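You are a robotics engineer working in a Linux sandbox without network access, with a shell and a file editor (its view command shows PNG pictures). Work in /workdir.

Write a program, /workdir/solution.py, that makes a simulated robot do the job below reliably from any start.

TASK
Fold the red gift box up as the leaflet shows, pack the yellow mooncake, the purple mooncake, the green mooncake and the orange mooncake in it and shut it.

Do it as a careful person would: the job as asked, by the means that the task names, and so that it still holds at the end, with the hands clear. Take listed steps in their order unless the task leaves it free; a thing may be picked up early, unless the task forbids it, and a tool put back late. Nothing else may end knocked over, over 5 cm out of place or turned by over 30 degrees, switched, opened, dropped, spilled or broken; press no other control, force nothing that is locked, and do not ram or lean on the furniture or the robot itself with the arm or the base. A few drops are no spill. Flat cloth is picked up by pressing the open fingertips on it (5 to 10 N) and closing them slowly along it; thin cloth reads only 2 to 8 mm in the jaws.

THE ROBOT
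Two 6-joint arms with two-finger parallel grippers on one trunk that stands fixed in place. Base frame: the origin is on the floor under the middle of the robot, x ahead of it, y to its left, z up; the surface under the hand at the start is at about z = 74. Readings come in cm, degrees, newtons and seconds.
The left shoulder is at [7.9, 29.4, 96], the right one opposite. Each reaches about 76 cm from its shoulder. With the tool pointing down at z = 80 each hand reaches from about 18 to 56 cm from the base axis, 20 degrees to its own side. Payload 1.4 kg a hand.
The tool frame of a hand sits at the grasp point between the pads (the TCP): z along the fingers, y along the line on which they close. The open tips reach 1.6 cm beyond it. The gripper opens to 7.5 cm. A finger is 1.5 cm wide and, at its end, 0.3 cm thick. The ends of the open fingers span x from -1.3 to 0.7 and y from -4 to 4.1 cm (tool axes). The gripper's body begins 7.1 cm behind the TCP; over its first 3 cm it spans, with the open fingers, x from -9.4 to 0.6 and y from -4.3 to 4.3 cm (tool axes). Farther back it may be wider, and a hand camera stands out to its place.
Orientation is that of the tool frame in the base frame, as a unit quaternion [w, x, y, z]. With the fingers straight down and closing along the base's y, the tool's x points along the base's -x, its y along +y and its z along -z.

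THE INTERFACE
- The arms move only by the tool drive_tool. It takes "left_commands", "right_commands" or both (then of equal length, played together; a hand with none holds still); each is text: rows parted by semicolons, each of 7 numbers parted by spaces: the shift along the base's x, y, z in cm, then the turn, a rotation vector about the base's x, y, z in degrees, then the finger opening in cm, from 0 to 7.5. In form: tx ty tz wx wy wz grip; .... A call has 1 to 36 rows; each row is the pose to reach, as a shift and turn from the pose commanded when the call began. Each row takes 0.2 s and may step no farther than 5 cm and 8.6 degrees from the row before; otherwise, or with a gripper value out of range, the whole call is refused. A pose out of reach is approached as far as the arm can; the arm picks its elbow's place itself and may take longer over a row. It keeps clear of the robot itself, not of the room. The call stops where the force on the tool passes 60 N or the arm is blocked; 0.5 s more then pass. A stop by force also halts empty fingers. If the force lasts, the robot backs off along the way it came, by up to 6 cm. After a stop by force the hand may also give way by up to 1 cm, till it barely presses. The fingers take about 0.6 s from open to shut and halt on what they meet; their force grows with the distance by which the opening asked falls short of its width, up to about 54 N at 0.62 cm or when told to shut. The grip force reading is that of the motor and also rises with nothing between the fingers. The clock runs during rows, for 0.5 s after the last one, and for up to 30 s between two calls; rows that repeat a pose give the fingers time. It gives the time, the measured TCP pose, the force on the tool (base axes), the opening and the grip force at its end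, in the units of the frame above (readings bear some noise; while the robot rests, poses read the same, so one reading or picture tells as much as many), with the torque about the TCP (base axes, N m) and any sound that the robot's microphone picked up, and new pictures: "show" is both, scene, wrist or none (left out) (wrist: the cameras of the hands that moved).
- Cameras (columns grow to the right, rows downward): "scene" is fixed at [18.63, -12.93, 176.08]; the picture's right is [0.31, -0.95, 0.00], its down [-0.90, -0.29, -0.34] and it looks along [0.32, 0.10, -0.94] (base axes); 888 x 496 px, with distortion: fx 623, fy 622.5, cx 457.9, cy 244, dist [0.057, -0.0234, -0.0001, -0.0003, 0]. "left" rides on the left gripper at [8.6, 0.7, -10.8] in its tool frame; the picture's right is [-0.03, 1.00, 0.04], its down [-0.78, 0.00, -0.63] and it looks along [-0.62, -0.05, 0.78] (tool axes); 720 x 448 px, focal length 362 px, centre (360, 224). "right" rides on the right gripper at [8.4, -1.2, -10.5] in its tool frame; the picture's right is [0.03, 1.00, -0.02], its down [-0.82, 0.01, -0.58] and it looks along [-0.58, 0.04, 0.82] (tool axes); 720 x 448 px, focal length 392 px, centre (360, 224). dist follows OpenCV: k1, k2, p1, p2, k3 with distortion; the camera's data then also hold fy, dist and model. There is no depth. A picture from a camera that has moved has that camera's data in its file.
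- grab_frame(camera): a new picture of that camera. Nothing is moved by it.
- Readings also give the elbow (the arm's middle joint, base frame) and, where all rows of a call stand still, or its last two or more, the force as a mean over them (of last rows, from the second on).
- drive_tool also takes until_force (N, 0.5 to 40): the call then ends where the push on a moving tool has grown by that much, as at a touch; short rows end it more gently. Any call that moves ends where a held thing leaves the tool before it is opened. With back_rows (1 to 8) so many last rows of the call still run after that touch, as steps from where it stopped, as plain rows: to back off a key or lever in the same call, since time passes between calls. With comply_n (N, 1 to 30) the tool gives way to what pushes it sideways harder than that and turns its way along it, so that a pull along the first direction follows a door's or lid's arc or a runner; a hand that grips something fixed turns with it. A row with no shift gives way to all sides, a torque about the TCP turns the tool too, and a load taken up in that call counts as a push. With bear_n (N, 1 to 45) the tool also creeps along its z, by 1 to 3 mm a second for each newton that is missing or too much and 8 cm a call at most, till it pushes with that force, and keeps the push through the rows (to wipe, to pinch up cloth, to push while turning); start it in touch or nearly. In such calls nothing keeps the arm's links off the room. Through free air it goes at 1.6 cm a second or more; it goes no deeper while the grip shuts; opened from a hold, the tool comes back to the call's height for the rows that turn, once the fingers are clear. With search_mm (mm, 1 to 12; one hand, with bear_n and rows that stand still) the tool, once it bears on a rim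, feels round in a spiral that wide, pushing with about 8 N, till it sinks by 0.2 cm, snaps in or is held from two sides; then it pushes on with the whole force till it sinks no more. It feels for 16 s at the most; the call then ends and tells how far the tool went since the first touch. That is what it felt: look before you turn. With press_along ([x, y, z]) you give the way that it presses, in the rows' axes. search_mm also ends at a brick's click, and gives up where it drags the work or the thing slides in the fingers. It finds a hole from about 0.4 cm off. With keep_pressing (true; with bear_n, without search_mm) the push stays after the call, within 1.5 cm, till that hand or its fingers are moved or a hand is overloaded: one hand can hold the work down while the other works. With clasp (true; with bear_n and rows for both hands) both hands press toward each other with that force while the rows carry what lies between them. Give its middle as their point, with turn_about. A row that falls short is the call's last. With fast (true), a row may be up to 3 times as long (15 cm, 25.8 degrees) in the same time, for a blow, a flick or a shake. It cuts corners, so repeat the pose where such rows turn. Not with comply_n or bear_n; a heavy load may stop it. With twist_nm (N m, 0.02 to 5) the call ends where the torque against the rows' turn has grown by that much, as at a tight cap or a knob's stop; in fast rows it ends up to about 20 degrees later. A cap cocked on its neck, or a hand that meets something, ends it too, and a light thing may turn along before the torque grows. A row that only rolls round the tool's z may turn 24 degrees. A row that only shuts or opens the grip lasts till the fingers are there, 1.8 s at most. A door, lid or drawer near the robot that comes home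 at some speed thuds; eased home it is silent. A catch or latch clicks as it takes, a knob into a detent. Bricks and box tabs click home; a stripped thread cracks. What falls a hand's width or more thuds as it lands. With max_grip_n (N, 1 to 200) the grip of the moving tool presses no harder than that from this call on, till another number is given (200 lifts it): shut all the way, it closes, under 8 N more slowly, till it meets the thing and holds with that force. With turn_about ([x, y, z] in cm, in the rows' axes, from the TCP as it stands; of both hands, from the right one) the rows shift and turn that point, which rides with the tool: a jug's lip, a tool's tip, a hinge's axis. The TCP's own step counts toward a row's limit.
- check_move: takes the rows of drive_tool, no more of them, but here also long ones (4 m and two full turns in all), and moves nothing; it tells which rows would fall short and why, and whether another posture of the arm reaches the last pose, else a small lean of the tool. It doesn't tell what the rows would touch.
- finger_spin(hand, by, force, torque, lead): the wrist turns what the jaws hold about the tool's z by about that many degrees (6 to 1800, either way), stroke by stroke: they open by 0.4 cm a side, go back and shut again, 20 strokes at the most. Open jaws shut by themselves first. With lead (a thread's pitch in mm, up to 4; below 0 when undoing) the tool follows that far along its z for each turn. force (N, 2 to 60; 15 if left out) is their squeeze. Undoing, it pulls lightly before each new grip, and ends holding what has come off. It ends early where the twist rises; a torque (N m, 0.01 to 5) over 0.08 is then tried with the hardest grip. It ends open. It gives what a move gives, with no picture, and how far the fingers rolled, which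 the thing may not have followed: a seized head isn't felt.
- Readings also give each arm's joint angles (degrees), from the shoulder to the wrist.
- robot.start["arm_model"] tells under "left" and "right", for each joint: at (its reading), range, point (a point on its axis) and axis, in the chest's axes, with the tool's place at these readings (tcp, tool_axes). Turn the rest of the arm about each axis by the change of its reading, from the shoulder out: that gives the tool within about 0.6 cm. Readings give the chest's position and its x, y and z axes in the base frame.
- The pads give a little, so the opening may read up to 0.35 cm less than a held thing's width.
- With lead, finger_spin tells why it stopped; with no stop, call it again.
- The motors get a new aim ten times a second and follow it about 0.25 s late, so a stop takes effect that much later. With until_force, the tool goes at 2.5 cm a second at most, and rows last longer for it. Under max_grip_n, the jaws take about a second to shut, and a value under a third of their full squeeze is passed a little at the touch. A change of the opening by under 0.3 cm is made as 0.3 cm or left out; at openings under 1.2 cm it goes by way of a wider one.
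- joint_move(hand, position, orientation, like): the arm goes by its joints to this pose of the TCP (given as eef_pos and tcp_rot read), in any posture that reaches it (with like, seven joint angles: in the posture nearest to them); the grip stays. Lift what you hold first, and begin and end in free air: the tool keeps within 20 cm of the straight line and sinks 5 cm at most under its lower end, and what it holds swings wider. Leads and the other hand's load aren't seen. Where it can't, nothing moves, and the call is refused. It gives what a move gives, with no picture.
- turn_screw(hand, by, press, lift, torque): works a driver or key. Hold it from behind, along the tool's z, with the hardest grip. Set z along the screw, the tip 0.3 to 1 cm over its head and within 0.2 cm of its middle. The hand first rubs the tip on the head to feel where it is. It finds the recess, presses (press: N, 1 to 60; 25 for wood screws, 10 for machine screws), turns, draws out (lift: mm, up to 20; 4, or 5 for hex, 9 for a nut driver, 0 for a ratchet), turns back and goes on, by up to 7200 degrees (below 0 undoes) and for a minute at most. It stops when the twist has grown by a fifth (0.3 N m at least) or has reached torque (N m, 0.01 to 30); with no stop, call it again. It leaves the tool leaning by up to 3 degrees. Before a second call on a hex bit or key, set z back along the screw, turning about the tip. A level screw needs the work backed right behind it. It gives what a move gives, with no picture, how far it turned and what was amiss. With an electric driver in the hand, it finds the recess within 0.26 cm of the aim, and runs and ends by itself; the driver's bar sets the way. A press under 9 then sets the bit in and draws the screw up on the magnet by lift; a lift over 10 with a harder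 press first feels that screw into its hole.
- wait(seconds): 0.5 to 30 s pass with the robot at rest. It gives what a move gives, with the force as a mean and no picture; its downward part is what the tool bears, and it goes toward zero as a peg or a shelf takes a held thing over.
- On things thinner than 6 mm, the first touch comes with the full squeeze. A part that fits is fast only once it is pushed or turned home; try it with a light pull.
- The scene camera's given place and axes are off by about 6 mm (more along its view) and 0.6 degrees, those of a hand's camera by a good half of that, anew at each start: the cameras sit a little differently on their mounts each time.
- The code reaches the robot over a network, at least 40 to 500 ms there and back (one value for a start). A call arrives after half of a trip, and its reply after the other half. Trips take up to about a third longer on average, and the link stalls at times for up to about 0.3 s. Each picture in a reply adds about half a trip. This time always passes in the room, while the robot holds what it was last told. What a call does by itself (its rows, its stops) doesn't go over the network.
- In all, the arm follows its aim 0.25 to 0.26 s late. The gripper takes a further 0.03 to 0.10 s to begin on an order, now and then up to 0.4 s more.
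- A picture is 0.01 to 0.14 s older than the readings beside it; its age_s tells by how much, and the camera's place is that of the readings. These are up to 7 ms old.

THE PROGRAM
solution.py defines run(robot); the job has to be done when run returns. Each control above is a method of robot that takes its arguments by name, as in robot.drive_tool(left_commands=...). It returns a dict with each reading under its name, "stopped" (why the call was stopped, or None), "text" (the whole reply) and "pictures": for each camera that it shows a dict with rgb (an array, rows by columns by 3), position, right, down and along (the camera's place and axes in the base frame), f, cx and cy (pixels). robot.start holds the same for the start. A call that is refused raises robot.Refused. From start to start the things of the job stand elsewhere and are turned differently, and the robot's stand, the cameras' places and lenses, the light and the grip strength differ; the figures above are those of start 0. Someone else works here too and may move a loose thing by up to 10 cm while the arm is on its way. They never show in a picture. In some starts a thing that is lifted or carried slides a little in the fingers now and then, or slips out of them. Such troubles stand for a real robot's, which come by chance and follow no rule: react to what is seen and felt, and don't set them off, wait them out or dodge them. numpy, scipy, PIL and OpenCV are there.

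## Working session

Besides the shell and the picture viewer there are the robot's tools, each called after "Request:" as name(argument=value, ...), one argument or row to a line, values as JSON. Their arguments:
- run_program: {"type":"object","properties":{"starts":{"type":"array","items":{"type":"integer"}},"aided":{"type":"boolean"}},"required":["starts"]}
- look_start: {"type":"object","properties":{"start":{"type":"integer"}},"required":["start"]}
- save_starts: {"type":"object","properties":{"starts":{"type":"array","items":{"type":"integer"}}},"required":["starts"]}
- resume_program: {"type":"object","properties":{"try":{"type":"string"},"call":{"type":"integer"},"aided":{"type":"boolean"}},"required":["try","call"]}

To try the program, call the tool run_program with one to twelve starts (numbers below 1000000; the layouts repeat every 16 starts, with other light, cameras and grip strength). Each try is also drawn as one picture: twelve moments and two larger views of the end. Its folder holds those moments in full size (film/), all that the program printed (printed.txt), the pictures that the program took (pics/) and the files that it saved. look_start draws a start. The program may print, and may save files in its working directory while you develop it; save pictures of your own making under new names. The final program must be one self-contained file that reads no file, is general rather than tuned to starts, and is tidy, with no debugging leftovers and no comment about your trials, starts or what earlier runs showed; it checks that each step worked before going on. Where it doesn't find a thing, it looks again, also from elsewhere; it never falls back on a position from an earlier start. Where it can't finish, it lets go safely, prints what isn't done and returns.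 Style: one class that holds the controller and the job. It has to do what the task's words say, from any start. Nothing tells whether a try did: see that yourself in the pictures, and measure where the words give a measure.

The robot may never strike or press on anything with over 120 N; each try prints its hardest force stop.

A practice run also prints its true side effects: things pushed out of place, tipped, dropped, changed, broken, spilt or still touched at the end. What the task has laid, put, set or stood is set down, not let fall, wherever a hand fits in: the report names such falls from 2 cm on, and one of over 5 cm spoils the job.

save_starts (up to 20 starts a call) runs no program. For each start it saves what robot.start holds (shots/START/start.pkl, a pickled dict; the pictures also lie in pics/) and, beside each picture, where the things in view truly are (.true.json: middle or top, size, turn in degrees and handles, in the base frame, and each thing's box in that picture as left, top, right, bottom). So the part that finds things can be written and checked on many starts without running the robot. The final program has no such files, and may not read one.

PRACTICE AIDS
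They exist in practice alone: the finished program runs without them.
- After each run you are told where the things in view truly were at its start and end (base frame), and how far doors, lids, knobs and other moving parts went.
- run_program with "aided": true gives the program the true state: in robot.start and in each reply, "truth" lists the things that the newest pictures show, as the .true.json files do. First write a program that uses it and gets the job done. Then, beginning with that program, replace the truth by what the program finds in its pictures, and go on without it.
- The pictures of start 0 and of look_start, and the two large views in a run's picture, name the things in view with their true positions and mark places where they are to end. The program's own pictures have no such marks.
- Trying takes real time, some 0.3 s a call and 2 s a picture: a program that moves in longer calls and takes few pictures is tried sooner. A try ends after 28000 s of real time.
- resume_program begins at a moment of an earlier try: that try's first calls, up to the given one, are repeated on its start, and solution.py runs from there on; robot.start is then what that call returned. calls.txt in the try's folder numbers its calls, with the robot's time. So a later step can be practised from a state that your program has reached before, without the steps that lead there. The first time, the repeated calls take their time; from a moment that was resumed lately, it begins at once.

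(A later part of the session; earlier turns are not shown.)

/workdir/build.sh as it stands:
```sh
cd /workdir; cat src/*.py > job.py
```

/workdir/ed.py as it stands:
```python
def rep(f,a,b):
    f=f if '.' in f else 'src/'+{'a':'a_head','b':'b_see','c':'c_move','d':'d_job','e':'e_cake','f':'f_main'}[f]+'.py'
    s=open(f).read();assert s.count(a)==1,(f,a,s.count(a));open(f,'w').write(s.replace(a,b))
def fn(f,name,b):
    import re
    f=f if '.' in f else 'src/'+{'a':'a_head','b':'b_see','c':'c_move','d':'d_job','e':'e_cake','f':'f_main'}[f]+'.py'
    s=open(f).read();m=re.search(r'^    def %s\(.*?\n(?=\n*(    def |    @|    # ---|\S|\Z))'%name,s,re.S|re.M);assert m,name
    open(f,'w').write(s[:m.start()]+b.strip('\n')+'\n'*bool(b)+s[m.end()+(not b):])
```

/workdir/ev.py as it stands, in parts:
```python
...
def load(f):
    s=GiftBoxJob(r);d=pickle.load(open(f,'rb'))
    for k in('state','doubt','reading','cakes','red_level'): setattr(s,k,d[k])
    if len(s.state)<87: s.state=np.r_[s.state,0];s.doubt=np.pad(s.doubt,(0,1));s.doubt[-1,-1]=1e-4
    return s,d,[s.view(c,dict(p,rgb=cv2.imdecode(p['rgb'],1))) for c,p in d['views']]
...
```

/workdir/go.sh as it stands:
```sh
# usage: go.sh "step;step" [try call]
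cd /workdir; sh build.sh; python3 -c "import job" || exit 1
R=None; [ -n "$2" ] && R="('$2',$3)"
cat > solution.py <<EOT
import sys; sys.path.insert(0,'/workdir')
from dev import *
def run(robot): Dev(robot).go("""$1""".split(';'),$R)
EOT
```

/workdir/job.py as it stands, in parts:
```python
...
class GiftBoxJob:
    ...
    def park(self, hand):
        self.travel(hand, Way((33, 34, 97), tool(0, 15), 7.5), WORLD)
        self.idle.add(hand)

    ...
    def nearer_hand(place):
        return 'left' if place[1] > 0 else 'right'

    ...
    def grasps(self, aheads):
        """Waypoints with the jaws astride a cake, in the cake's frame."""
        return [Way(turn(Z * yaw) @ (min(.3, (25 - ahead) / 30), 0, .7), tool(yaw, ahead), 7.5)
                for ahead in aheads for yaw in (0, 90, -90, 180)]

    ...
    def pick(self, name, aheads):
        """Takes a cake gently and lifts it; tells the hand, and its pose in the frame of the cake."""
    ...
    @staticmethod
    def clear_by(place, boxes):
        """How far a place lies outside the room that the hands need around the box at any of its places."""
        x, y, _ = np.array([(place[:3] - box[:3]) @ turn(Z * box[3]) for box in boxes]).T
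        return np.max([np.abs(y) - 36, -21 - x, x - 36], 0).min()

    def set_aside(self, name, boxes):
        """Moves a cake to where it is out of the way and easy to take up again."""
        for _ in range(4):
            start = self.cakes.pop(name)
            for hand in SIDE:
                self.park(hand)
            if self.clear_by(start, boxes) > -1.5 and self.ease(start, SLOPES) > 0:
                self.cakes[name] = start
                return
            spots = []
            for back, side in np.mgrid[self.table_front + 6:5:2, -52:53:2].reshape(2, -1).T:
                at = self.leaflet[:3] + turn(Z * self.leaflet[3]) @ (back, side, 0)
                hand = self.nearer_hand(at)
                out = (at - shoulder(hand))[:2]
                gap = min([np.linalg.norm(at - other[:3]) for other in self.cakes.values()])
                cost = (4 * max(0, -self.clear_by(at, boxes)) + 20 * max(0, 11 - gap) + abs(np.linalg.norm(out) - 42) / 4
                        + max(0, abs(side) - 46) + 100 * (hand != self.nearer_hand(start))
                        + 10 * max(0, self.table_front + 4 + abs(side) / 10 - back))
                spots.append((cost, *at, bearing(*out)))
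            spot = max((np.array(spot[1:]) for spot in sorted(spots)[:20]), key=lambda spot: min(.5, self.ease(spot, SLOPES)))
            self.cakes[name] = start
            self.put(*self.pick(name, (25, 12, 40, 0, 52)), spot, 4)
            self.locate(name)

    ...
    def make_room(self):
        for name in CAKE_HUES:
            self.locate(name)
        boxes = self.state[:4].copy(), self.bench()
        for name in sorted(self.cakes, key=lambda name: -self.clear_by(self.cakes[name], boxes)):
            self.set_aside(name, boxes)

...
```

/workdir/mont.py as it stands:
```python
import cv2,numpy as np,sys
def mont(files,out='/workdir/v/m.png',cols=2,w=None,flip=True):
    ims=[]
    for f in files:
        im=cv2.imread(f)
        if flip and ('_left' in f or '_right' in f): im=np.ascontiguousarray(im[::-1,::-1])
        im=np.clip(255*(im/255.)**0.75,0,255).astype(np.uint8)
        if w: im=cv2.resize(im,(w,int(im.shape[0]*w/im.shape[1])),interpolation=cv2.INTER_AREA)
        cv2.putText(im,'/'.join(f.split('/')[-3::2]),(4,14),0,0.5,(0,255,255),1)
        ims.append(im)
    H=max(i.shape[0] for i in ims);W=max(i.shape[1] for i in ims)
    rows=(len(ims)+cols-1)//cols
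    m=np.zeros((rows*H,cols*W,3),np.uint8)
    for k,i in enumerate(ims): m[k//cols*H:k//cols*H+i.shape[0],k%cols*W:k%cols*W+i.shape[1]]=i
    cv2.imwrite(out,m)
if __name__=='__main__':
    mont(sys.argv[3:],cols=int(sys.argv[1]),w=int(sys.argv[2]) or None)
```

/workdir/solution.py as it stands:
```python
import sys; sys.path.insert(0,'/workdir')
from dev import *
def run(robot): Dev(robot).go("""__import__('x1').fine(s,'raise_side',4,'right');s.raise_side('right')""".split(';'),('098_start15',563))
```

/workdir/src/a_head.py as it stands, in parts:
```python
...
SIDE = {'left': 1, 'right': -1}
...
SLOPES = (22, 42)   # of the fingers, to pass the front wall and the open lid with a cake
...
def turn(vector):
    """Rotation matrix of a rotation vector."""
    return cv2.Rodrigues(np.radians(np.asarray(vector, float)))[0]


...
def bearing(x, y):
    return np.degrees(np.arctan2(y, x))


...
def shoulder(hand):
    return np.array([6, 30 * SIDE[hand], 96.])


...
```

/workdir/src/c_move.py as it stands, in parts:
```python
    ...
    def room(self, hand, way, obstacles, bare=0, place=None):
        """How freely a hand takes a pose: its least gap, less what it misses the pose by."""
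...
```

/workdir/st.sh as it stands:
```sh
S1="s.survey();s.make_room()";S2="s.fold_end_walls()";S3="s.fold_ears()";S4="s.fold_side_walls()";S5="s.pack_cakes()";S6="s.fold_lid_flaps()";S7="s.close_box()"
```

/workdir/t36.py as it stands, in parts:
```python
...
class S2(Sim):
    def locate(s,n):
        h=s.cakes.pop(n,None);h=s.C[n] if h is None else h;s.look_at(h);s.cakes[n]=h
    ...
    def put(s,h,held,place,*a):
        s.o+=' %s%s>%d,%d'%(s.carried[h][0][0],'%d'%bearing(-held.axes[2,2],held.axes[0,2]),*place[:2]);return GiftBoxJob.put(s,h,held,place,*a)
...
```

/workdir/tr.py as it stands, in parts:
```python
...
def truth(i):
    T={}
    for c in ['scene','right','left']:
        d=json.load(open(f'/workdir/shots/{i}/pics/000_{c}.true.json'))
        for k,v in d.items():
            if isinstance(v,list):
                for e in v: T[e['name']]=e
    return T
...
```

```bash
cd /workdir && cat t36.py && cat sim.py && cat dev.py && cat t20.py && nproc && cat rp.py
```

```text
from t23 import *
class S2(Sim):
    def locate(s,n):
        h=s.cakes.pop(n,None);h=s.C[n] if h is None else h;s.look_at(h);s.cakes[n]=h
    def measure(s,v,p): return Square(1,p,s.cake_size,0)
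    def camera_pose(s,*a): return np.zeros(3),0
    def holds_cake(s,h): return True
    def width(s,h): return 5.5 if h in s.carried else s.grip[h]
    def put(s,h,held,place,*a):
        s.o+=' %s%s>%d,%d'%(s.carried[h][0][0],'%d'%bearing(-held.axes[2,2],held.axes[0,2]),*place[:2]);return GiftBoxJob.put(s,h,held,place,*a)
def one(i):
    T=tr.truth(i);b=T['red gift box'];s=S2((*b['centre'][:2],b['centre'][2]-.15,wrap(b['yaw']+90)))
    s.leaflet=pickle.load(open('leaf.pkl','rb'))[i];s.leaflet[2]=s.state[2];s.o='%d'%i
    s.table_front=s.on_table(s.obstacles('left')[0].data)[:,0].min()+2
    s.C={n:np.r_[T[n+' mooncake']['centre'][:2],s.state[2],T[n+' mooncake']['yaw']] if n+' mooncake' in T else np.r_[{8:(20,-56)}.get(i,(45,45)),s.state[2],0] for n in CAKE_HUES}
    try: s.make_room()
    except Unfinished as e: s.o+=' EXC %s'%e
    bx=s.state[:4],s.bench()
    return s.o+' | '+' '.join('%.0f'%s.clear_by(c,bx) for c in s.cakes.values())+' | '+summary(s)
if __name__=='__main__':
    for l in Pool(2).map(one,list(map(int,sys.argv[1:])) or range(16),1): print(l[:330])
from job import *
import traceback,tr
np.set_printoptions(suppress=True,linewidth=220,precision=1)
def fm(v): return ','.join('%.1f'%x for x in v)
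class R: pass
class Sim(GiftBoxJob):
    def __init__(s,place=(44,0,74,0),**ang):
        r=R();r.start=tr.start(0);s.aim=None;r.Refused=KeyError
        super().__init__(r);s.state[:4]=place;s.leaflet=np.array([80,0,74,0.]);s.warn=[];s.set(**ang)
        for h in SIDE: s.aim[h]=s.solve(h,Way((33,34,97),tool(0,15)),WORLD)
    def set(s,**ang):
        for n,i in CREASE.items():
            a=''.join(x[0] for x in n.split()) if n!='lid' else 'lid'
            if a in ang: s.state[i]=ang[a]
            if n[:4] in('left','righ') and a[1:] in ang: s.state[i]=ang[a[1:]]
    def motors(s,h): return s.aim[h] if s.aim else super().motors(h)
    def width(s,h): return s.grip[h]
    def put(s,h,way,tips=False):
        m=s.solve(h,way);s.aim[h]=m;s.grip[h]=way.grip if way.grip is not None else s.grip[h];at,ax=s.tip(h)
        c=s.clearance(h,m,s.grip[h],s.obstacles(h),0 if tips else 9)
        return np.r_[np.linalg.norm(at-way.at),np.linalg.norm(turn_of(ax@way.axes.T)),c]
    def gaps(s,h,skip=2.0):
        "gap of the hand (without the last cm of the fingers) to each panel"
        b=s.body(h);tip,ax=true_links(s.state,h,s.aim[h])[3];b=b[(b[:,:3]-tip)@ax[:,2]<-skip]
        T,S=panel_frames(s.state);o={}
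        for i,n in enumerate(NAMES):
            l=(b[:,:3]-S[i])@T[i];out=np.maximum((BOUNDS[i,:,:2]@l[:,:2].T-BOUNDS[i,:,2:]).max(0),0)
            o[n]=(np.hypot(out,l[:,2]-.15)-.15-b[:,3]).min()
        return o
    def near(s,h,lim=.3,skip=2.0): return ' '.join('%s:%.1f'%(''.join(x[0] for x in n.split()),g) for n,g in s.gaps(h,skip).items() if g<lim)
    def solve(s,h,way,place=None):
        m=super().solve(h,way,place);at,ax=s.tip(h,m,place)
        s.miss=np.maximum(getattr(s,'miss',0),[np.linalg.norm(at-way.at),np.linalg.norm(turn_of(ax@way.axes.T))]);return m
    def play(s,h,rows,**k):
        who='>'.join(f.name for f in traceback.extract_stack() if f.name not in('play','move','<module>','<lambda>','attempt'))
        ob=s.obstacles(h);c=np.min([s.clearance(h,m,g,ob,0 if who.endswith('travel') else 9) for m,g,_ in rows[::2]+rows[-1:]],0)
        w=' '.join('%s:%.1f'%(n,v) for n,v in zip(('arm','card','table','trunk','leaf'),c) if v<(.3 if n!='card' or who.endswith('travel') else -9))
        if s.miss[0]>.3 or s.miss[1]>5: w+=' miss %.1fcm %.0fdeg'%tuple(s.miss)
        if getattr(s,'watch',None) and not who.endswith('travel'):
            o={}
            for r in rows:
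                s.aim[h],s.grip[h]=r[:2]
                for n,g in s.gaps(h).items(): o[n]=min(g,o.get(n,9))
            w+=''.join(' %s:%.1f'%(''.join(x[0] for x in n.split()),g) for n,g in o.items() if g<1.2 and re.search(s.watch,n))
        if w: s.warn.append('%s %s %s'%(who,h[0],w))
        s.miss=np.zeros(2);s.aim[h],s.grip[h],s.push[h]=rows[-1]
    def room(s,*a,**k):
        m=getattr(s,'miss',np.zeros(2));r=super().room(*a,**k);s.miss=m;return r
    def bench(s,*a):
        r=super().bench(*a);s.miss=np.zeros(2);s.__dict__.setdefault('B',[]).append(r[[0,1,3]].astype(int).tolist());return r
    def settle(s,h): pass
    def view(s,*a): pass
    def observe(s,*a,**k): s.doubt=np.diag(np.minimum(np.diag(s.doubt),1));return .9
    def dwell(s,*a): s.clicks=1
    def refind(s): pass
    def pinch(s,h,*a): s.squeeze(h,50)
from job import *
import pickle,time,os,sys,traceback,shutil
np.set_printoptions(suppress=True,linewidth=220,precision=1)
def fm(v): return ','.join('%.1f'%x for x in v)
def ab(n): return ''.join(x[0] for x in n.split()) if n!='lid' else 'lid'
class Spy:
    def __init__(s,robot,job): s.robot=robot;s.job=job;s.start=robot.start;s.Refused=robot.Refused
    def __getattr__(s,n):
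        f=getattr(s.robot,n)
        def g(**k):
            s.job.n+=1;r=f(**k);s.job.note(r);return r
        return g
class Dev(GiftBoxJob):
    def __init__(s,robot):
        s.n=0;s.T={};s.fresh={};s.f=open('log.txt','w');s.nobs=0
        super().__init__(Spy(robot,s));s.note(robot.start);shutil.copy('/workdir/job.py','job_used.py')
    def log(s,*a): print(*a,file=s.f,flush=True)
    def note(s,r):
        for e in r.get('truth') or []:
            n=e['name'].replace('red gift box ','');s.T[n]=e;s.fresh[n]=s.n
        ex={k:v for k,v in r.items() if not k.startswith(('left_','right_','chest','stopped in')) and 'allow a turn' not in k and k not in('text','t','truth','pictures','arm_model') and v}
        if ex: s.log('   !!',ex)
        elif re.search('click|thud|crack|sound|heard',r.get('text','')): s.log('   !! snd',re.findall('.{0,30}(?:click|thud|crack).{0,30}',r['text']))
    def tru(s,since,changed=False):
        o=[];last=s.__dict__.setdefault('last',{})
        for n,e in s.T.items():
            if s.fresh[n]<since: continue
            if 'now' in e: v='%s=%.0f'%(ab(n),e['now']);key=np.array([e['now']/2.])
            elif n=='red gift box': v='box(%.1f %.1f %.1f %d t%d)'%(*e['centre'],e['yaw']+90,e['tilt']);key=np.r_[np.array(e['centre'])*4,e['yaw']/1.5,e['tilt']/1.5]
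            elif 'cake' in n and 'red gift box' in s.T and np.linalg.norm(np.subtract(e['centre'],s.T['red gift box']['centre']))<8 and n.split()[0] not in [c[0] for c in s.carried.values()]:
                b=s.T['red gift box'];p=np.subtract(e['centre'],b['centre'])@turn(Z*(b['yaw']+90));v='%s[%.1f %.1f %.1f]'%(n[:3],*p);key=np.r_[p*1.5,0,0]
            elif 'cake' in n: v='%s(%.1f %.1f %.1f %d t%d)'%(n[:3],*e['centre'],e['yaw'],e['tilt']);key=np.r_[np.array(e['centre'])*4,e['yaw']/2,e['tilt']/2]
            else: continue
            if n not in last or np.abs(key-last[n]).max()>=1:
                if n in last or 'now' not in e or abs(e['now'])>2: o.append(v)
                last[n]=key
        return ' '.join(o)
    def play(s,hand,rws,**k):
        rows={hand:rws}
        who=[f.name for f in traceback.extract_stack() if f.name not in('play','move','<lambda>')][-1];info=[]
        for h,R in rows.items():
            ob=s.obstacles(h);c=np.min([s.clearance(h,m,g,ob,0 if who=='travel' else 9) for m,g,_ in R[::2]+R[-1:]],0);M=np.array([m for m,_,_ in R])
            lim=''.join(str(i+1) for i in np.flatnonzero(((M<=LOWEST+.01)|(M>=HIGHEST-.01)).any(0)))
            info.append(' '.join('%s:%.1f'%(n,v) for n,v in zip(('arm','card','table','trunk','leaf'),c) if v<(.5 if n!='card' or who=='travel' else -9))+(' LIM'+lim if lim else ''))
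        try: super().play(hand,rws,**k)
        finally:
            for h,i in zip(rows,info):
                open('joints.txt','a').write(' '.join(map(str,[s.n,who,h,*s.aim[h].round(2),*s.motors(h).round(2),*s.drag[h].round(2),*s.push[h].round(1)]))+'\n')
                p=s.tip(h)[0];e=p-s.tip(h,s.aim[h])[0];t=s.tru(s.n);dull=who in('travel','let_up','hold_down') and not i and not t and np.abs(e).max()<1.3
                s.log('%s%3d %s'%('.' if dull else ' ',s.n,who[:9]),h[0],fm(p),'e',fm(e),'w%.1f'%s.width(h),'F%.1f'%np.linalg.norm(s.push[h]) if who=='follow' else '',i,t)
    def view(s,*a):
        v=super().view(*a);t=s.tru(s.n)
        if t: s.log(' %3d view'%s.n,t)
        return v
    def observe(s,*cams,views=(),**kw):
        n0=s.n;views=list(views)+[s.view(c) for c in cams];t=time.process_time()
        pickle.dump(dict(state=s.state.copy(),doubt=s.doubt.copy(),T={k:v for k,v in s.T.items() if s.fresh[k]>=n0},reading={k:v for k,v in s.reading.items() if k!='pictures'},cakes=s.cakes,red_level=s.red_level,
            views=[(v.camera,dict(v.picture,rgb=cv2.imencode('.jpg',v.picture['rgb'],[1,97,cv2.IMWRITE_JPEG_SAMPLING_FACTOR,cv2.IMWRITE_JPEG_SAMPLING_FACTOR_444])[1])) for v in views]),open('obs%03d.pkl'%s.n,'wb'))
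        r=super().observe(views=views,**kw);b=s.T.get('red gift box');sd=np.sqrt(np.diag(s.doubt))
        d=s.state[:4]-(np.r_[b['centre'][:2],b['centre'][2]-.15,b['yaw']+90] if b else 0)
        s.log(' %3d OBS %s %.2f'%(s.n,''.join(v.camera[0] for v in views),r),fm(d),*['%s=%.0f%s%s'%(ab(n),s.angle(n),'?' if sd[i]>4 else '','(%.0f)'%s.T[n]['now'] if s.fresh.get(n,-1)>=n0 and abs(s.T[n]['now']-s.angle(n))>3 else '') for n,i in CREASE.items() if abs(s.angle(n))>3 or (s.fresh.get(n,-1)>=n0 and abs(s.T[n]['now'])>3)],'%.1fs'%(time.process_time()-t))
        s.mark()
        return r
    def go(s,steps,resume=None):
        if resume:
            d=pickle.load(open('/workdir/runs/%s/at%03d.pkl'%resume,'rb'));d.pop('T');d.pop('fresh');s.__dict__.update(d)
            if len(s.state)<87: s.state=np.r_[s.state,0];s.doubt=np.pad(s.doubt,(0,1));s.doubt[-1,-1]=1e-4
        for st in steps:
            s.log('==',st,'from call',s.n,'t',s.reading['t'])
            try: exec(st,globals(),dict(s=s))
            except Exception: s.log('EXC',repr(sys.exc_info()[1]),[(f.name,f.lineno) for f in traceback.extract_tb(sys.exc_info()[2])][2:]);break
            s.mark()
        s.last={};s.log('END',s.n,'t%d'%s.reading['t'],s.tru(0))
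    def refind(s):
        s.log('NOTE refind',s.n);super().refind()
    def mark(s):
        pickle.dump({k:v for k,v in s.__dict__.items() if k not in('robot','f','reading')},open('at%03d.pkl'%s.n,'wb'))
    def measure(s,view,place):
        r=super().measure(view,place);T=[(np.linalg.norm(place[:2]-e['centre'][:2]),k,e) for k,e in s.T.items() if 'cake' in k]
        if T: d,k,e=min(T,key=lambda t:t[0]);s.log(' %3d MEAS'%s.n,k[:3],'d%.1f'%d,'%.2f err %s y%.0f sz%.1f h%d'%(r.score,fm(r.place[:2]-e['centre'][:2]),wrap(r.place[3]-e['yaw'],90),r.size-e['size'][0],r.hue) if r else 'NONE')
        return r
    def lies_at(s,place):
        r=super().lies_at(place)
        if not r: s.log('NOTE not in box',s.n)
        return r
    def until(s,aim,done,action,*a):
        k=[]
        def act():
            s.log('--',aim,s.n,'AGAIN%d'%len(k) if k else '');s.mark();k.append(1)
            try: return action()
            except Unfinished as e: s.log('NOTE',s.n,str(e)[:90]);raise
        super().until(aim,done,act,*a)
    def wall(s,h,tag):
        o,t,i=[s.T[h+' '+n]['now'] for n in SIDE_WALL]
        s.log('  W',tag,'w%.2f'%s.width(h),o,t,'Y%.3f'%(9.8+6.3*cos(o)+.7*cos(o+t)+6.4*cos(o+t+i)),'z%.3f'%(6.3*sin(o)+.7*sin(o+t)+6.4*sin(o+t+i)-.15*abs(cos(o+t+i))),s.T[h+' back ear']['now'],s.T['red gift box']['tilt'],s.clicks or '')
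    def dwell(s,*a):
        super().dwell(*a);f=sys._getframe(1)
        if f.f_code.co_name=='seat_tabs' and s.T: s.wall(f.f_locals['hand'],fm(s.push[f.f_locals['hand']]))
    def snap(s,h,name,target,half=40):
        v=s.view(h);P=s.frame(h)[0]+s.frame(h)[1]@target;px=project(v.picture,s.camera_pose(s.state,v),P)
        im=cv2.getRectSubPix(v.picture['rgb'],(3*half,2*half),tuple(map(float,px)))
        cv2.imwrite(name+'.png',cv2.resize(im,(600,400),interpolation=cv2.INTER_CUBIC)[...,::-1])
ALL='s.survey();s.make_room();s.fold_end_walls();s.fold_ears();s.fold_side_walls();s.pack_cakes();s.fold_lid_flaps();s.close_box()'
from t23 import *
def one(i):
    T=tr.truth(i);b=T['red gift box'];s=Sim((*b['centre'][:2],b['centre'][2]-.15,wrap(b['yaw']+90)))
    s.leaflet=pickle.load(open('leaf.pkl','rb'))[i];s.leaflet[2]=s.state[2]
    s.table_front=s.on_table(s.obstacles('left')[0].data)[:,0].min()+2
    o='%d '%i
    try: s.fold_end_walls();s.fold_ears();s.fold_side_walls();s.fold_lid_flaps();s.close_box()
    except Unfinished as e: o+='EXC %s '%e
    if len(sys.argv)==2: print(s.state[:4],[w for w in s.warn if "leaf" in w])
    return o+str(s.B)+summary(s)
for l in Pool(2).map(one,list(map(int,sys.argv[1:])) or range(16),1): print(l[:400])
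2
"compact report of the last (or given) batch"
import sys,glob,re,os
n=sys.argv[1] if len(sys.argv)>1 else sorted(os.listdir('runs'))[-1][:3]
for d in sorted(glob.glob('runs/%s*'%n),key=lambda d:int(d.split('start')[1])):
    print('##',d[5:]);step=''
    if not os.path.exists(d+'/log.txt'): continue
    k=0
    for l in open(d+'/log.txt'):
        l=re.sub(' +',' ',l.strip());w=l.split()
        if l.startswith('=='): step=w[1][2:12]+'@'+w[4];continue
        if ' OBS ' in l:
            e=[float(x) for x in w[4].split(',')];bad=[m[0] for m in re.finditer(r'\w+=(-?\d+)\??\((-?\d+)\)',l) if abs(int(m[1])-int(m[2]))>14]
            if float(w[3])>.6 and not bad and max(map(abs,e[:3]))<1.5 and abs((e[3]+180)%360-180)<3.5: continue
            l=' '.join(w[:5]+bad)
        elif 'click' in l: continue
        elif l.startswith('!!'): l=re.sub(r"hand out of reach, approached as far as the arm can|; the commanded pose.*|[{}']|row \d+:? ?",'',l)[:100]
        elif not re.search('AGAIN|EXC|^END|NONE|NOTE',l): continue
        k+=1
        if k<14 or re.match('EXC|END',l): print(' ',step,l[:330 if l[:3]=='END' else 200]);step=''
```

```bash
cd /workdir && sh build.sh && time python3 t20.py 2>&1 | cut -c1-250 | tail -16
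```

```text
0 [[44, 2, 0], [44, 2, 0], [44, 2, 0], [44, 2, 0]]lift_back_wall:l deg8
1 [[35, 10, -12], [39, 8, -6], [42, 4, -9], [42, 4, -9], [42, 4, -9]]push_back_wall:l deg8 | twist:r arm-0.7
2 [[40, -8, 6], [42, -6, 9], [42, -6, 9], [42, -6, 9]]lift_back_wall:r deg8 | push_back_wall:r deg9 | twist:l arm-0.7
3 [[44, -2, 0], [44, -2, 0], [44, -2, 0], [44, -2, 0]]
4 [[42, 2, -3], [43, 0, -3], [43, 0, -3], [43, 0, -3]]lift_back_wall:l deg12
5 [[43, 0, -3], [43, 0, -3], [43, 0, -3], [43, 0, -3]]
6 [[44, 2, 0], [44, 2, 0], [44, 2, 0], [44, 2, 0]]lift_back_wall:l deg15
7 [[44, 2, 0], [44, 2, 0], [44, 2, 0], [44, 2, 0]]lift_back_wall:l deg10
8 [[43, 4, -3], [43, -4, 12], [44, -4, 15], [44, -4, 15], [44, -4, 15]]drag_blank:l leaf-9.6 | inspect:l leaf-9.2 | lever:r deg16 | slide_blank:r leaf-6.0 | inspect:r leaf-5.1 | push_back_wall:r leaf-7.4 | push_back_wall:r deg10 | fold_ear:l leaf-6.1
9 [[43, 2, 0], [43, 2, 0], [43, 2, 0], [43, 2, 0]]lift_back_wall:l deg14 | push_back_wall:l leaf-0.3
10 [[44, 0, 0], [44, 0, 0], [44, 0, 0], [44, 0, 0]]lever:l deg9 | lift_back_wall:l deg12
11 [[44, 2, 0], [44, 2, 0], [44, 2, 0], [44, 2, 0]]lift_back_wall:l deg9
12 [[44, -2, 0], [44, -2, 0], [44, -2, 0], [44, -2, 0]]lift_back_wall:r deg12
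13 [[39, 0, 3], [43, 0, 6], [43, 0, 6], [43, 0, 6]]lever:r deg11
14 [[44, 2, 0], [44, 2, 0], [44, 2, 0], [44, 2, 0]]lift_back_wall:l deg14
15 [[38, -2, 0], [44, 0, -3], [44, 0, -3], [44, 0, -3]]lift_back_wall:l deg10
real	1m30.691s
user	2m53.644s
sys	0m0.378s
```

```bash
cd /workdir && ls shots/8/pics && python3 mont.py 2 888 shots/6/pics/000_scene.png shots/7/pics/000_scene.png shots/8/pics/000_scene.png shots/1/pics/000_scene.png && cat t23.py && cat tr.py && python3 -c "
import tr,pickle,numpy as np
np.set_printoptions(suppress=True,precision=0)
L=pickle.load(open('leaf.pkl','rb'))
for i in range(16):
    T=tr.truth(i);print(i,L[i],[(n[:3],*np.round(e['centre'][:2]).astype(int).tolist()) for n,e in T.items() if 'cake' in n or n=='red gift box'])
print(list(tr.truth(8)))
" | cut -c1-400
```

```text
000_left.json
000_left.png
000_left.true.json
000_right.json
000_right.png
000_right.true.json
000_scene.json
000_scene.png
000_scene.true.json
import os;os.environ['OMP_NUM_THREADS']=os.environ['OPENBLAS_NUM_THREADS']='1'
from sim import *
import sys,pickle
from multiprocessing import Pool
def summary(s):
    o={}
    for w in s.warn:
        p=w.split()[0].split('>');k=[x for x in p if x not in('travel','follow','steer','squeeze','until','bend','steady','hold_down','latch','let_go','slide_box')][-1]+':'+w.split()[1]
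        for n,v in re.findall(r'(trunk|leaf|arm):(\S+)',w):
            if float(v)<(-.6 if n=='arm' else 0): o[k,n]=min(o.get((k,n),9),float(v))
        m=re.search(r'miss (\S+)cm (\d+)',w)
        if m and (int(m[2])>7 if p[-1]!='travel' else int(m[2])>25): o[k,'deg']=max(o.get((k,'deg'),0),int(m[2]))
    return ' | '.join('%s %s%s'%(*k,v) for k,v in o.items())
def one(p):
    s=Sim((p[0],p[1],74,p[2]),bw=58,llw=25);s.leaflet[0]=110;s.slide_box=lambda *a:0
    try: s.push_front_wall('left');s.fold_ears();s.fold_side_walls();s.fold_lid_flaps();s.close_box()
    except Unfinished as e: return str(p)+' EXC '+str(e)
    return str(p)+' '+summary(s)
if __name__=='__main__':
    for l in Pool(2).map(one,[(44,0,0),(41,0,0),(38,0,0),(47,0,0),(44,6,0),(44,12,0),(44,0,10),(44,0,-10),(41,0,-10),(41,6,-10),(41,-6,-10),(41,-6,-18),(41,6,10),(41,6,18),(41,12,0),(41,12,10)],1): print(l[:420])
import json,pickle,numpy as np
def truth(i):
    T={}
    for c in ['scene','right','left']:
        d=json.load(open(f'/workdir/shots/{i}/pics/000_{c}.true.json'))
        for k,v in d.items():
            if isinstance(v,list):
                for e in v: T[e['name']]=e
    return T
def start(i): return pickle.load(open(f'/workdir/shots/{i}/start.pkl','rb'))
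0 [72.  4. 74. -0.] [('red', 41, 5), ('yel', 48, 31), ('pur', 59, -26), ('gre', 51, 42), ('ora', 31, -21)]
1 [ 62. -10.  73. -13.] [('red', 30, -1), ('yel', 48, -42), ('pur', 36, 34), ('gre', 40, -35), ('ora', 60, 36)]
2 [62. 12. 75. 18.] [('red', 31, 3), ('yel', 48, -17), ('pur', 26, 32), ('gre', 37, -29), ('ora', 45, 39)]
3 [ 76. -10.  75.  -0.] [('red', 41, -5), ('yel', 69, 21), ('pur', 35, -37), ('gre', 36, 38), ('ora', 60, -29)]
4 [ 68.  -8.  73. -14.] [('red', 37, 2), ('yel', 52, 19), ('pur', 40, -33), ('gre', 28, -22), ('ora', 45, 36)]
5 [ 68. -12.  75. -10.] [('red', 32, -6), ('yel', 38, 33), ('pur', 34, -50), ('gre', 47, -33), ('ora', 50, 16)]
6 [80. 24. 73. 13.] [('red', 45, 14), ('yel', 70, -21), ('pur', 53, 47), ('gre', 59, -11), ('ora', 40, 41)]
7 [78. 26. 75. 15.] [('red', 42, 16), ('yel', 62, 51), ('pur', 50, -21), ('gre', 70, 5), ('ora', 50, 44)]
8 [ 46. -42.  74. -39.] [('red', 23, -22), ('yel', 30, 2), ('gre', 50, -14), ('ora', 4, -60)]
9 [68. 18. 74.  8.] [('red', 34, 11), ('yel', 31, 46), ('pur', 57, -25), ('gre', 23, 40), ('ora', 49, -12)]
10 [74.  4. 74.  3.] [('red', 40, -2), ('yel', 38, -31), ('pur', 59, -28), ('gre', 42, 27), ('ora', 52, 27)]
11 [82. 10. 75. -0.] [('red', 45, 11), ('yel', 41, 40), ('pur', 49, -27), ('gre', 58, 45), ('ora', 48, -19)]
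12 [ 72. -18.  73.  -7.] [('red', 38, -12), ('yel', 43, -44), ('pur', 56, -37), ('gre', 43, 21), ('ora', 51, 21)]
13 [64. 12. 75.  4.] [('red', 32, 11), ('yel', 36, -16), ('pur', 47, 48), ('gre', 48, -12), ('ora', 41, 34)]
14 [76.  4. 73.  3.] [('red', 40, 8), ('yel', 31, 35), ('pur', 48, 38), ('gre', 60, -25), ('ora', 37, -24)]
15 [ 64. -10.  74.   2.] [('red', 32, -5), ('yel', 27, 22), ('pur', 33, -45), ('gre', 44, -35), ('ora', 40, 28)]
['red gift box', 'yellow mooncake', 'red gift box inside', 'green mooncake', 'orange mooncake', 'red gift box lid', 'red gift box left front ear', 'red gift box right lid wing', 'red gift box tuck flap', 'red gift box left wall top', 'red gift box back wall', 'red gift box left inner wall', 'red gift box left outer wall', 'red gift box right back ear', 'leaflet', 'red gift box left lid wing']
```

View /workdir/v/m.png

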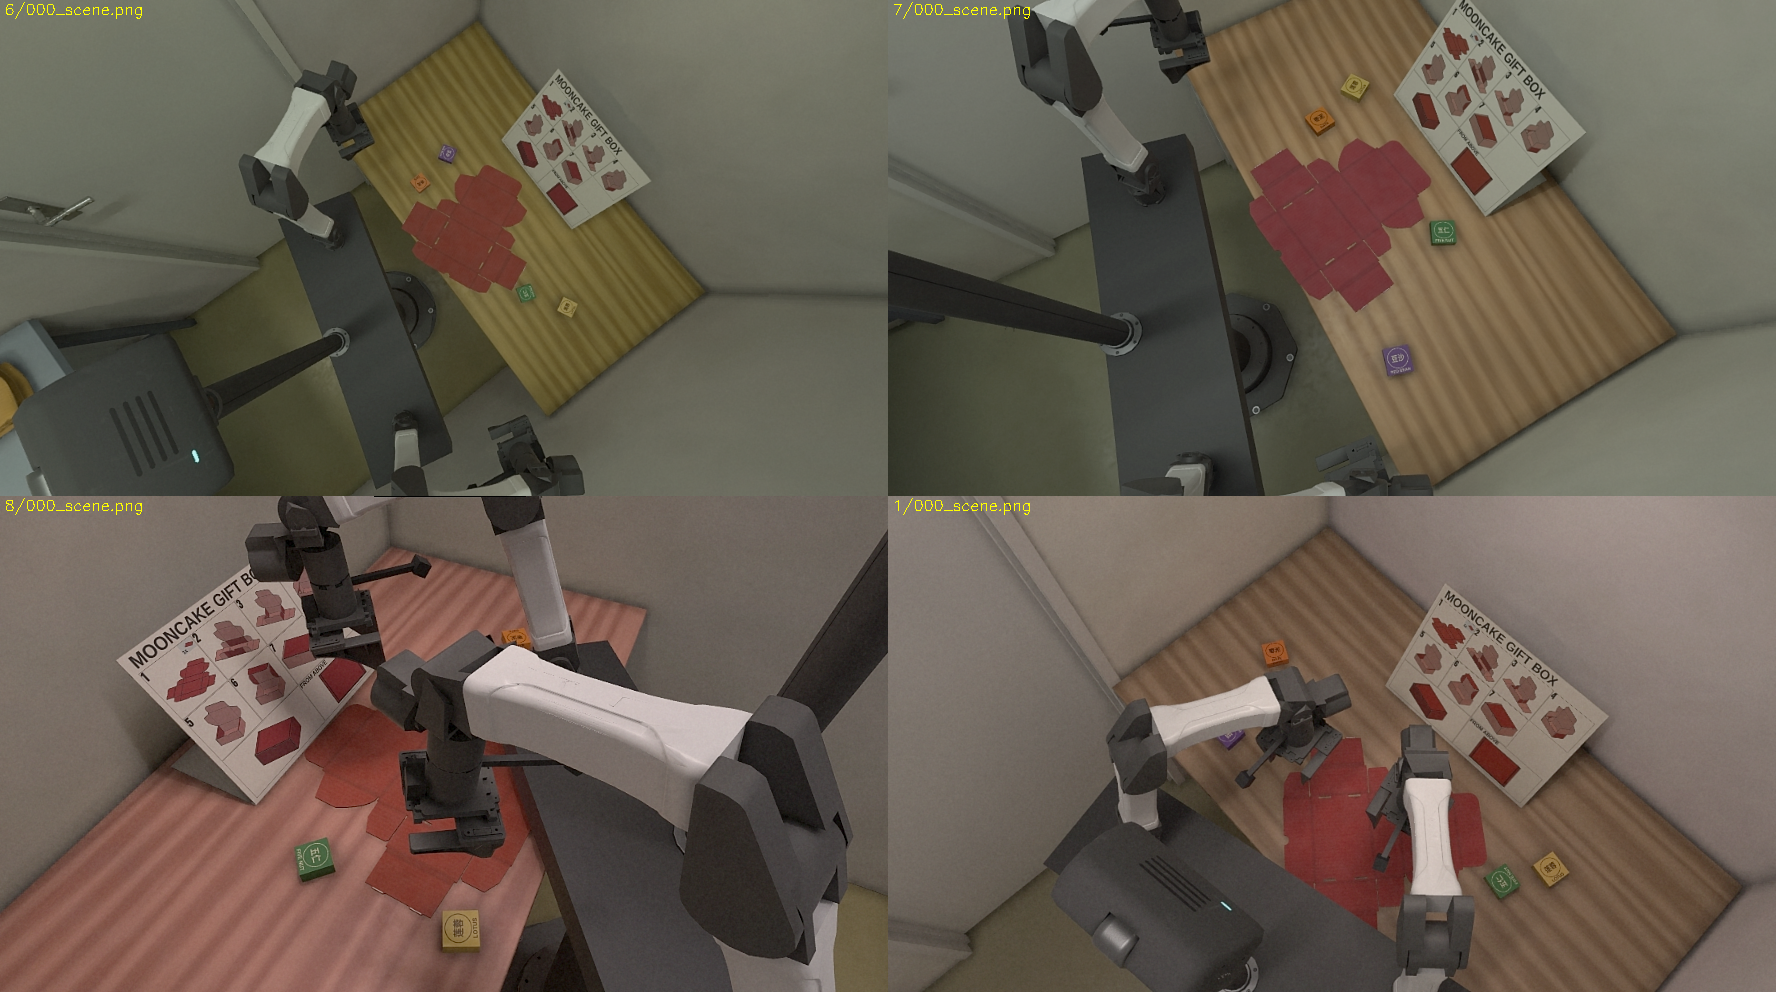

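```bash
cd /workdir && grep -n "^SLOPES\|^LEAFLET\|^CAKE\|^TABLE\|^SURE" src/a_head.py && cat > e4.py <<'EOF'
from ed import *
fn('e','ease','''    def bother(self, place, boxes):
        """How much a cake at this place is in the way, and how hard it is to take up for packing."""
        hand = self.nearer_hand(place)
        obstacles = self.obstacles(hand)
        ease = min(max(self.room(hand, way, obstacles, 3.5, place) for way in self.grasps([ahead])) for ahead in SLOPES)
        return 4 * self.intrusion(place, boxes) + 20 * max(0, .3 - ease)
''')
rep('e','''    def clear_by(place, boxes):
        """How far a place lies outside the room that the hands need around the box at any of its places."""''','''    def intrusion(place, boxes):
        """How far a place lies within the room that the hands need around the box at any of its places."""''')
rep('e',"return np.max([np.abs(y) - 36, -21 - x, x - 36], 0).min()","return np.min([np.interp(x, (16, 24), (36, 29)) - np.abs(y), x + 21, 36 - x], 0).max(initial=0)")
fn('e','set_aside','''    def free_spots(self, hand, boxes):
        """Places on a hand's side of the table at which a cake may wait, each after its cost."""
        spots = []
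        for back, side in np.mgrid[self.table_front + 6:5:2, -54:55:2].reshape(2, -1).T:
            at = self.leaflet[:3] + turn(Z * self.leaflet[3]) @ (back, side, 0)
            out = (at - shoulder(hand))[:2]
            gap = min(np.linalg.norm(at - other[:3]) for other in self.cakes.values())
            cost = (8 * max(0, 11 - gap) + (np.linalg.norm(out) - 42) ** 2 / 50 + max(0, abs(side) - 48)
                    + 10 * max(0, self.table_front + 4 + abs(side) / 10 - back))
            if hand == self.nearer_hand(at):
                spots.append((cost, np.r_[at, bearing(*out)]))
        spots.sort(key=lambda spot: spot[0] + 4 * self.intrusion(spot[1], boxes))
        return [(cost + self.bother(spot, boxes), spot) for cost, spot in spots[:30]]

    def set_aside(self, name, boxes):
        """Moves a cake to where it is out of the way and easy to take up again."""
        for _ in range(3):
            for hand in SIDE:
                self.park(hand)
            start = self.cakes.pop(name)
            bother = self.bother(start, boxes)
            spots = self.free_spots(self.nearer_hand(start), boxes) if bother > 6 else []
            self.cakes[name] = start
            if all(cost + 4 > bother for cost, _ in spots):
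                return
            hand, held = self.pick(name, (25, 12, 40, 0, 52))
            obstacles = self.obstacles(hand)
            _, spot = min(spots, key=lambda spot: spot[0] - 20 * min(.5, self.room(hand, held, obstacles, 3.5, spot[1])))
            self.put(hand, held, spot, 4)
            self.locate(name)
''')
rep('f',"key=lambda name: -self.clear_by(self.cakes[name], boxes)","key=lambda name: self.intrusion(self.cakes[name], boxes)")
EOF
python3 e4.py && sh build.sh && sed -i 's/s.clear_by(c,bx)/s.intrusion(c,bx)/' t36.py && time python3 t36.py 2>&1 | cut -c1-250 | tail -16
```

```text
19:CAKE_HUES = {'purple': (215, 340), 'green': (75, 200), 'yellow': (13, 75), 'orange': (13, 75)}   # the last two go alike
20:TABLE, TABLE_HALF = 74, 62
21:CAKE_HEIGHT = 2.4
22:CAKE_GRIP = 4       # N; well under what dents a cake
23:SLOPES = (22, 42)   # of the fingers, to pass the front wall and the open lid with a cake
24:LEAFLET_HALF, LEAFLET_LENGTH, LEAFLET_LEAN = 21, 29.7, 27
309:SURE = .5       # the share of the expected outline that has to be found
0 p25>45,-43 y24>42,50 o25>53,-35 | 0 0 0 0 | pick:r arm-1.2 | pick:l arm-1.2
1 g25>39,-54 p24>46,40 | 0 0 0 0 | pick:r arm-1.2 | pick:l arm-1.2
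2 p24>40,53 g25>46,-41 y25>57,-37 | 0 0 0 0 | pick:l arm-1.2 | pick:r arm-1.2
3 p24>45,-43 y39>48,34 o25>39,-55 | 0 0 0 0 | pick:r arm-1.2 | pick:l arm-1.1
4 o25>45,42 p25>44,-47 g24>49,-36 y24>56,35 | 0 0 0 0 | pick:l arm-1.2 | pick:r arm-1.2
5 g25>46,-42 o25>46,40 | 0 1 0 0 | pick:r arm-1.2 | pick:l arm-1.2
6 y39>51,-33 p25>41,52 o25>33,62 g24>63,-31 | 0 0 0 0 | pick:r arm-1.2 | pick:l arm-1.2
7 y25>31,63 g45>39,55 o25>43,66 p24>53,-34 | 0 0 0 0 | pick:l arm-1.2 | pick:r arm-1.2
8 p25>24,-67 g25>10,-72 | 0 0 10 0 | pick:r arm-1.2
9 g0>36,58 p24>41,-34 o24>53,-34 | 0 0 0 0 | close_in:l trunk-0.3 | pick:l trunk-0.3 | pick:l arm-1.2 | pick:r arm-1.2
10 y24>45,-43 p24>55,-37 o25>42,50 g25>47,36 | 0 0 0 0 | pick:r arm-1.2 | pick:l arm-1.2
11 g25>41,52 p24>47,-35 y25>53,50 o25>59,-33 | 0 0 0 0 | pick:l arm-1.2 | pick:r arm-1.2
12 y24>37,-58 p24>46,-51 g25>42,33 o25>54,34 | 0 0 0 0 | pick:r arm-1.2 | pick:l arm-1.2
13 y25>48,-35 o25>38,56 g25>36,-37 | 0 0 0 0 | pick:r arm-1.2 | pick:l arm-1.2
14 y25>43,50 p25>53,44 g25>47,-35 o24>42,-45 | 0 0 0 0 | pick:l arm-1.2 | pick:r arm-1.2
15 g25>40,-54 o25>47,37 y0>35,37 | 0 0 0 0 | pick:r arm-1.2 | pick:l arm-1.2
real	0m55.431s
user	1m47.643s
sys	0m0.179s
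```

```bash
cd /workdir && . ./st.sh; sh go.sh "$S1;$S2;$S3;$S4;$S5;$S6;$S7" && cp -r src src_099
```

```text
(no output)
```

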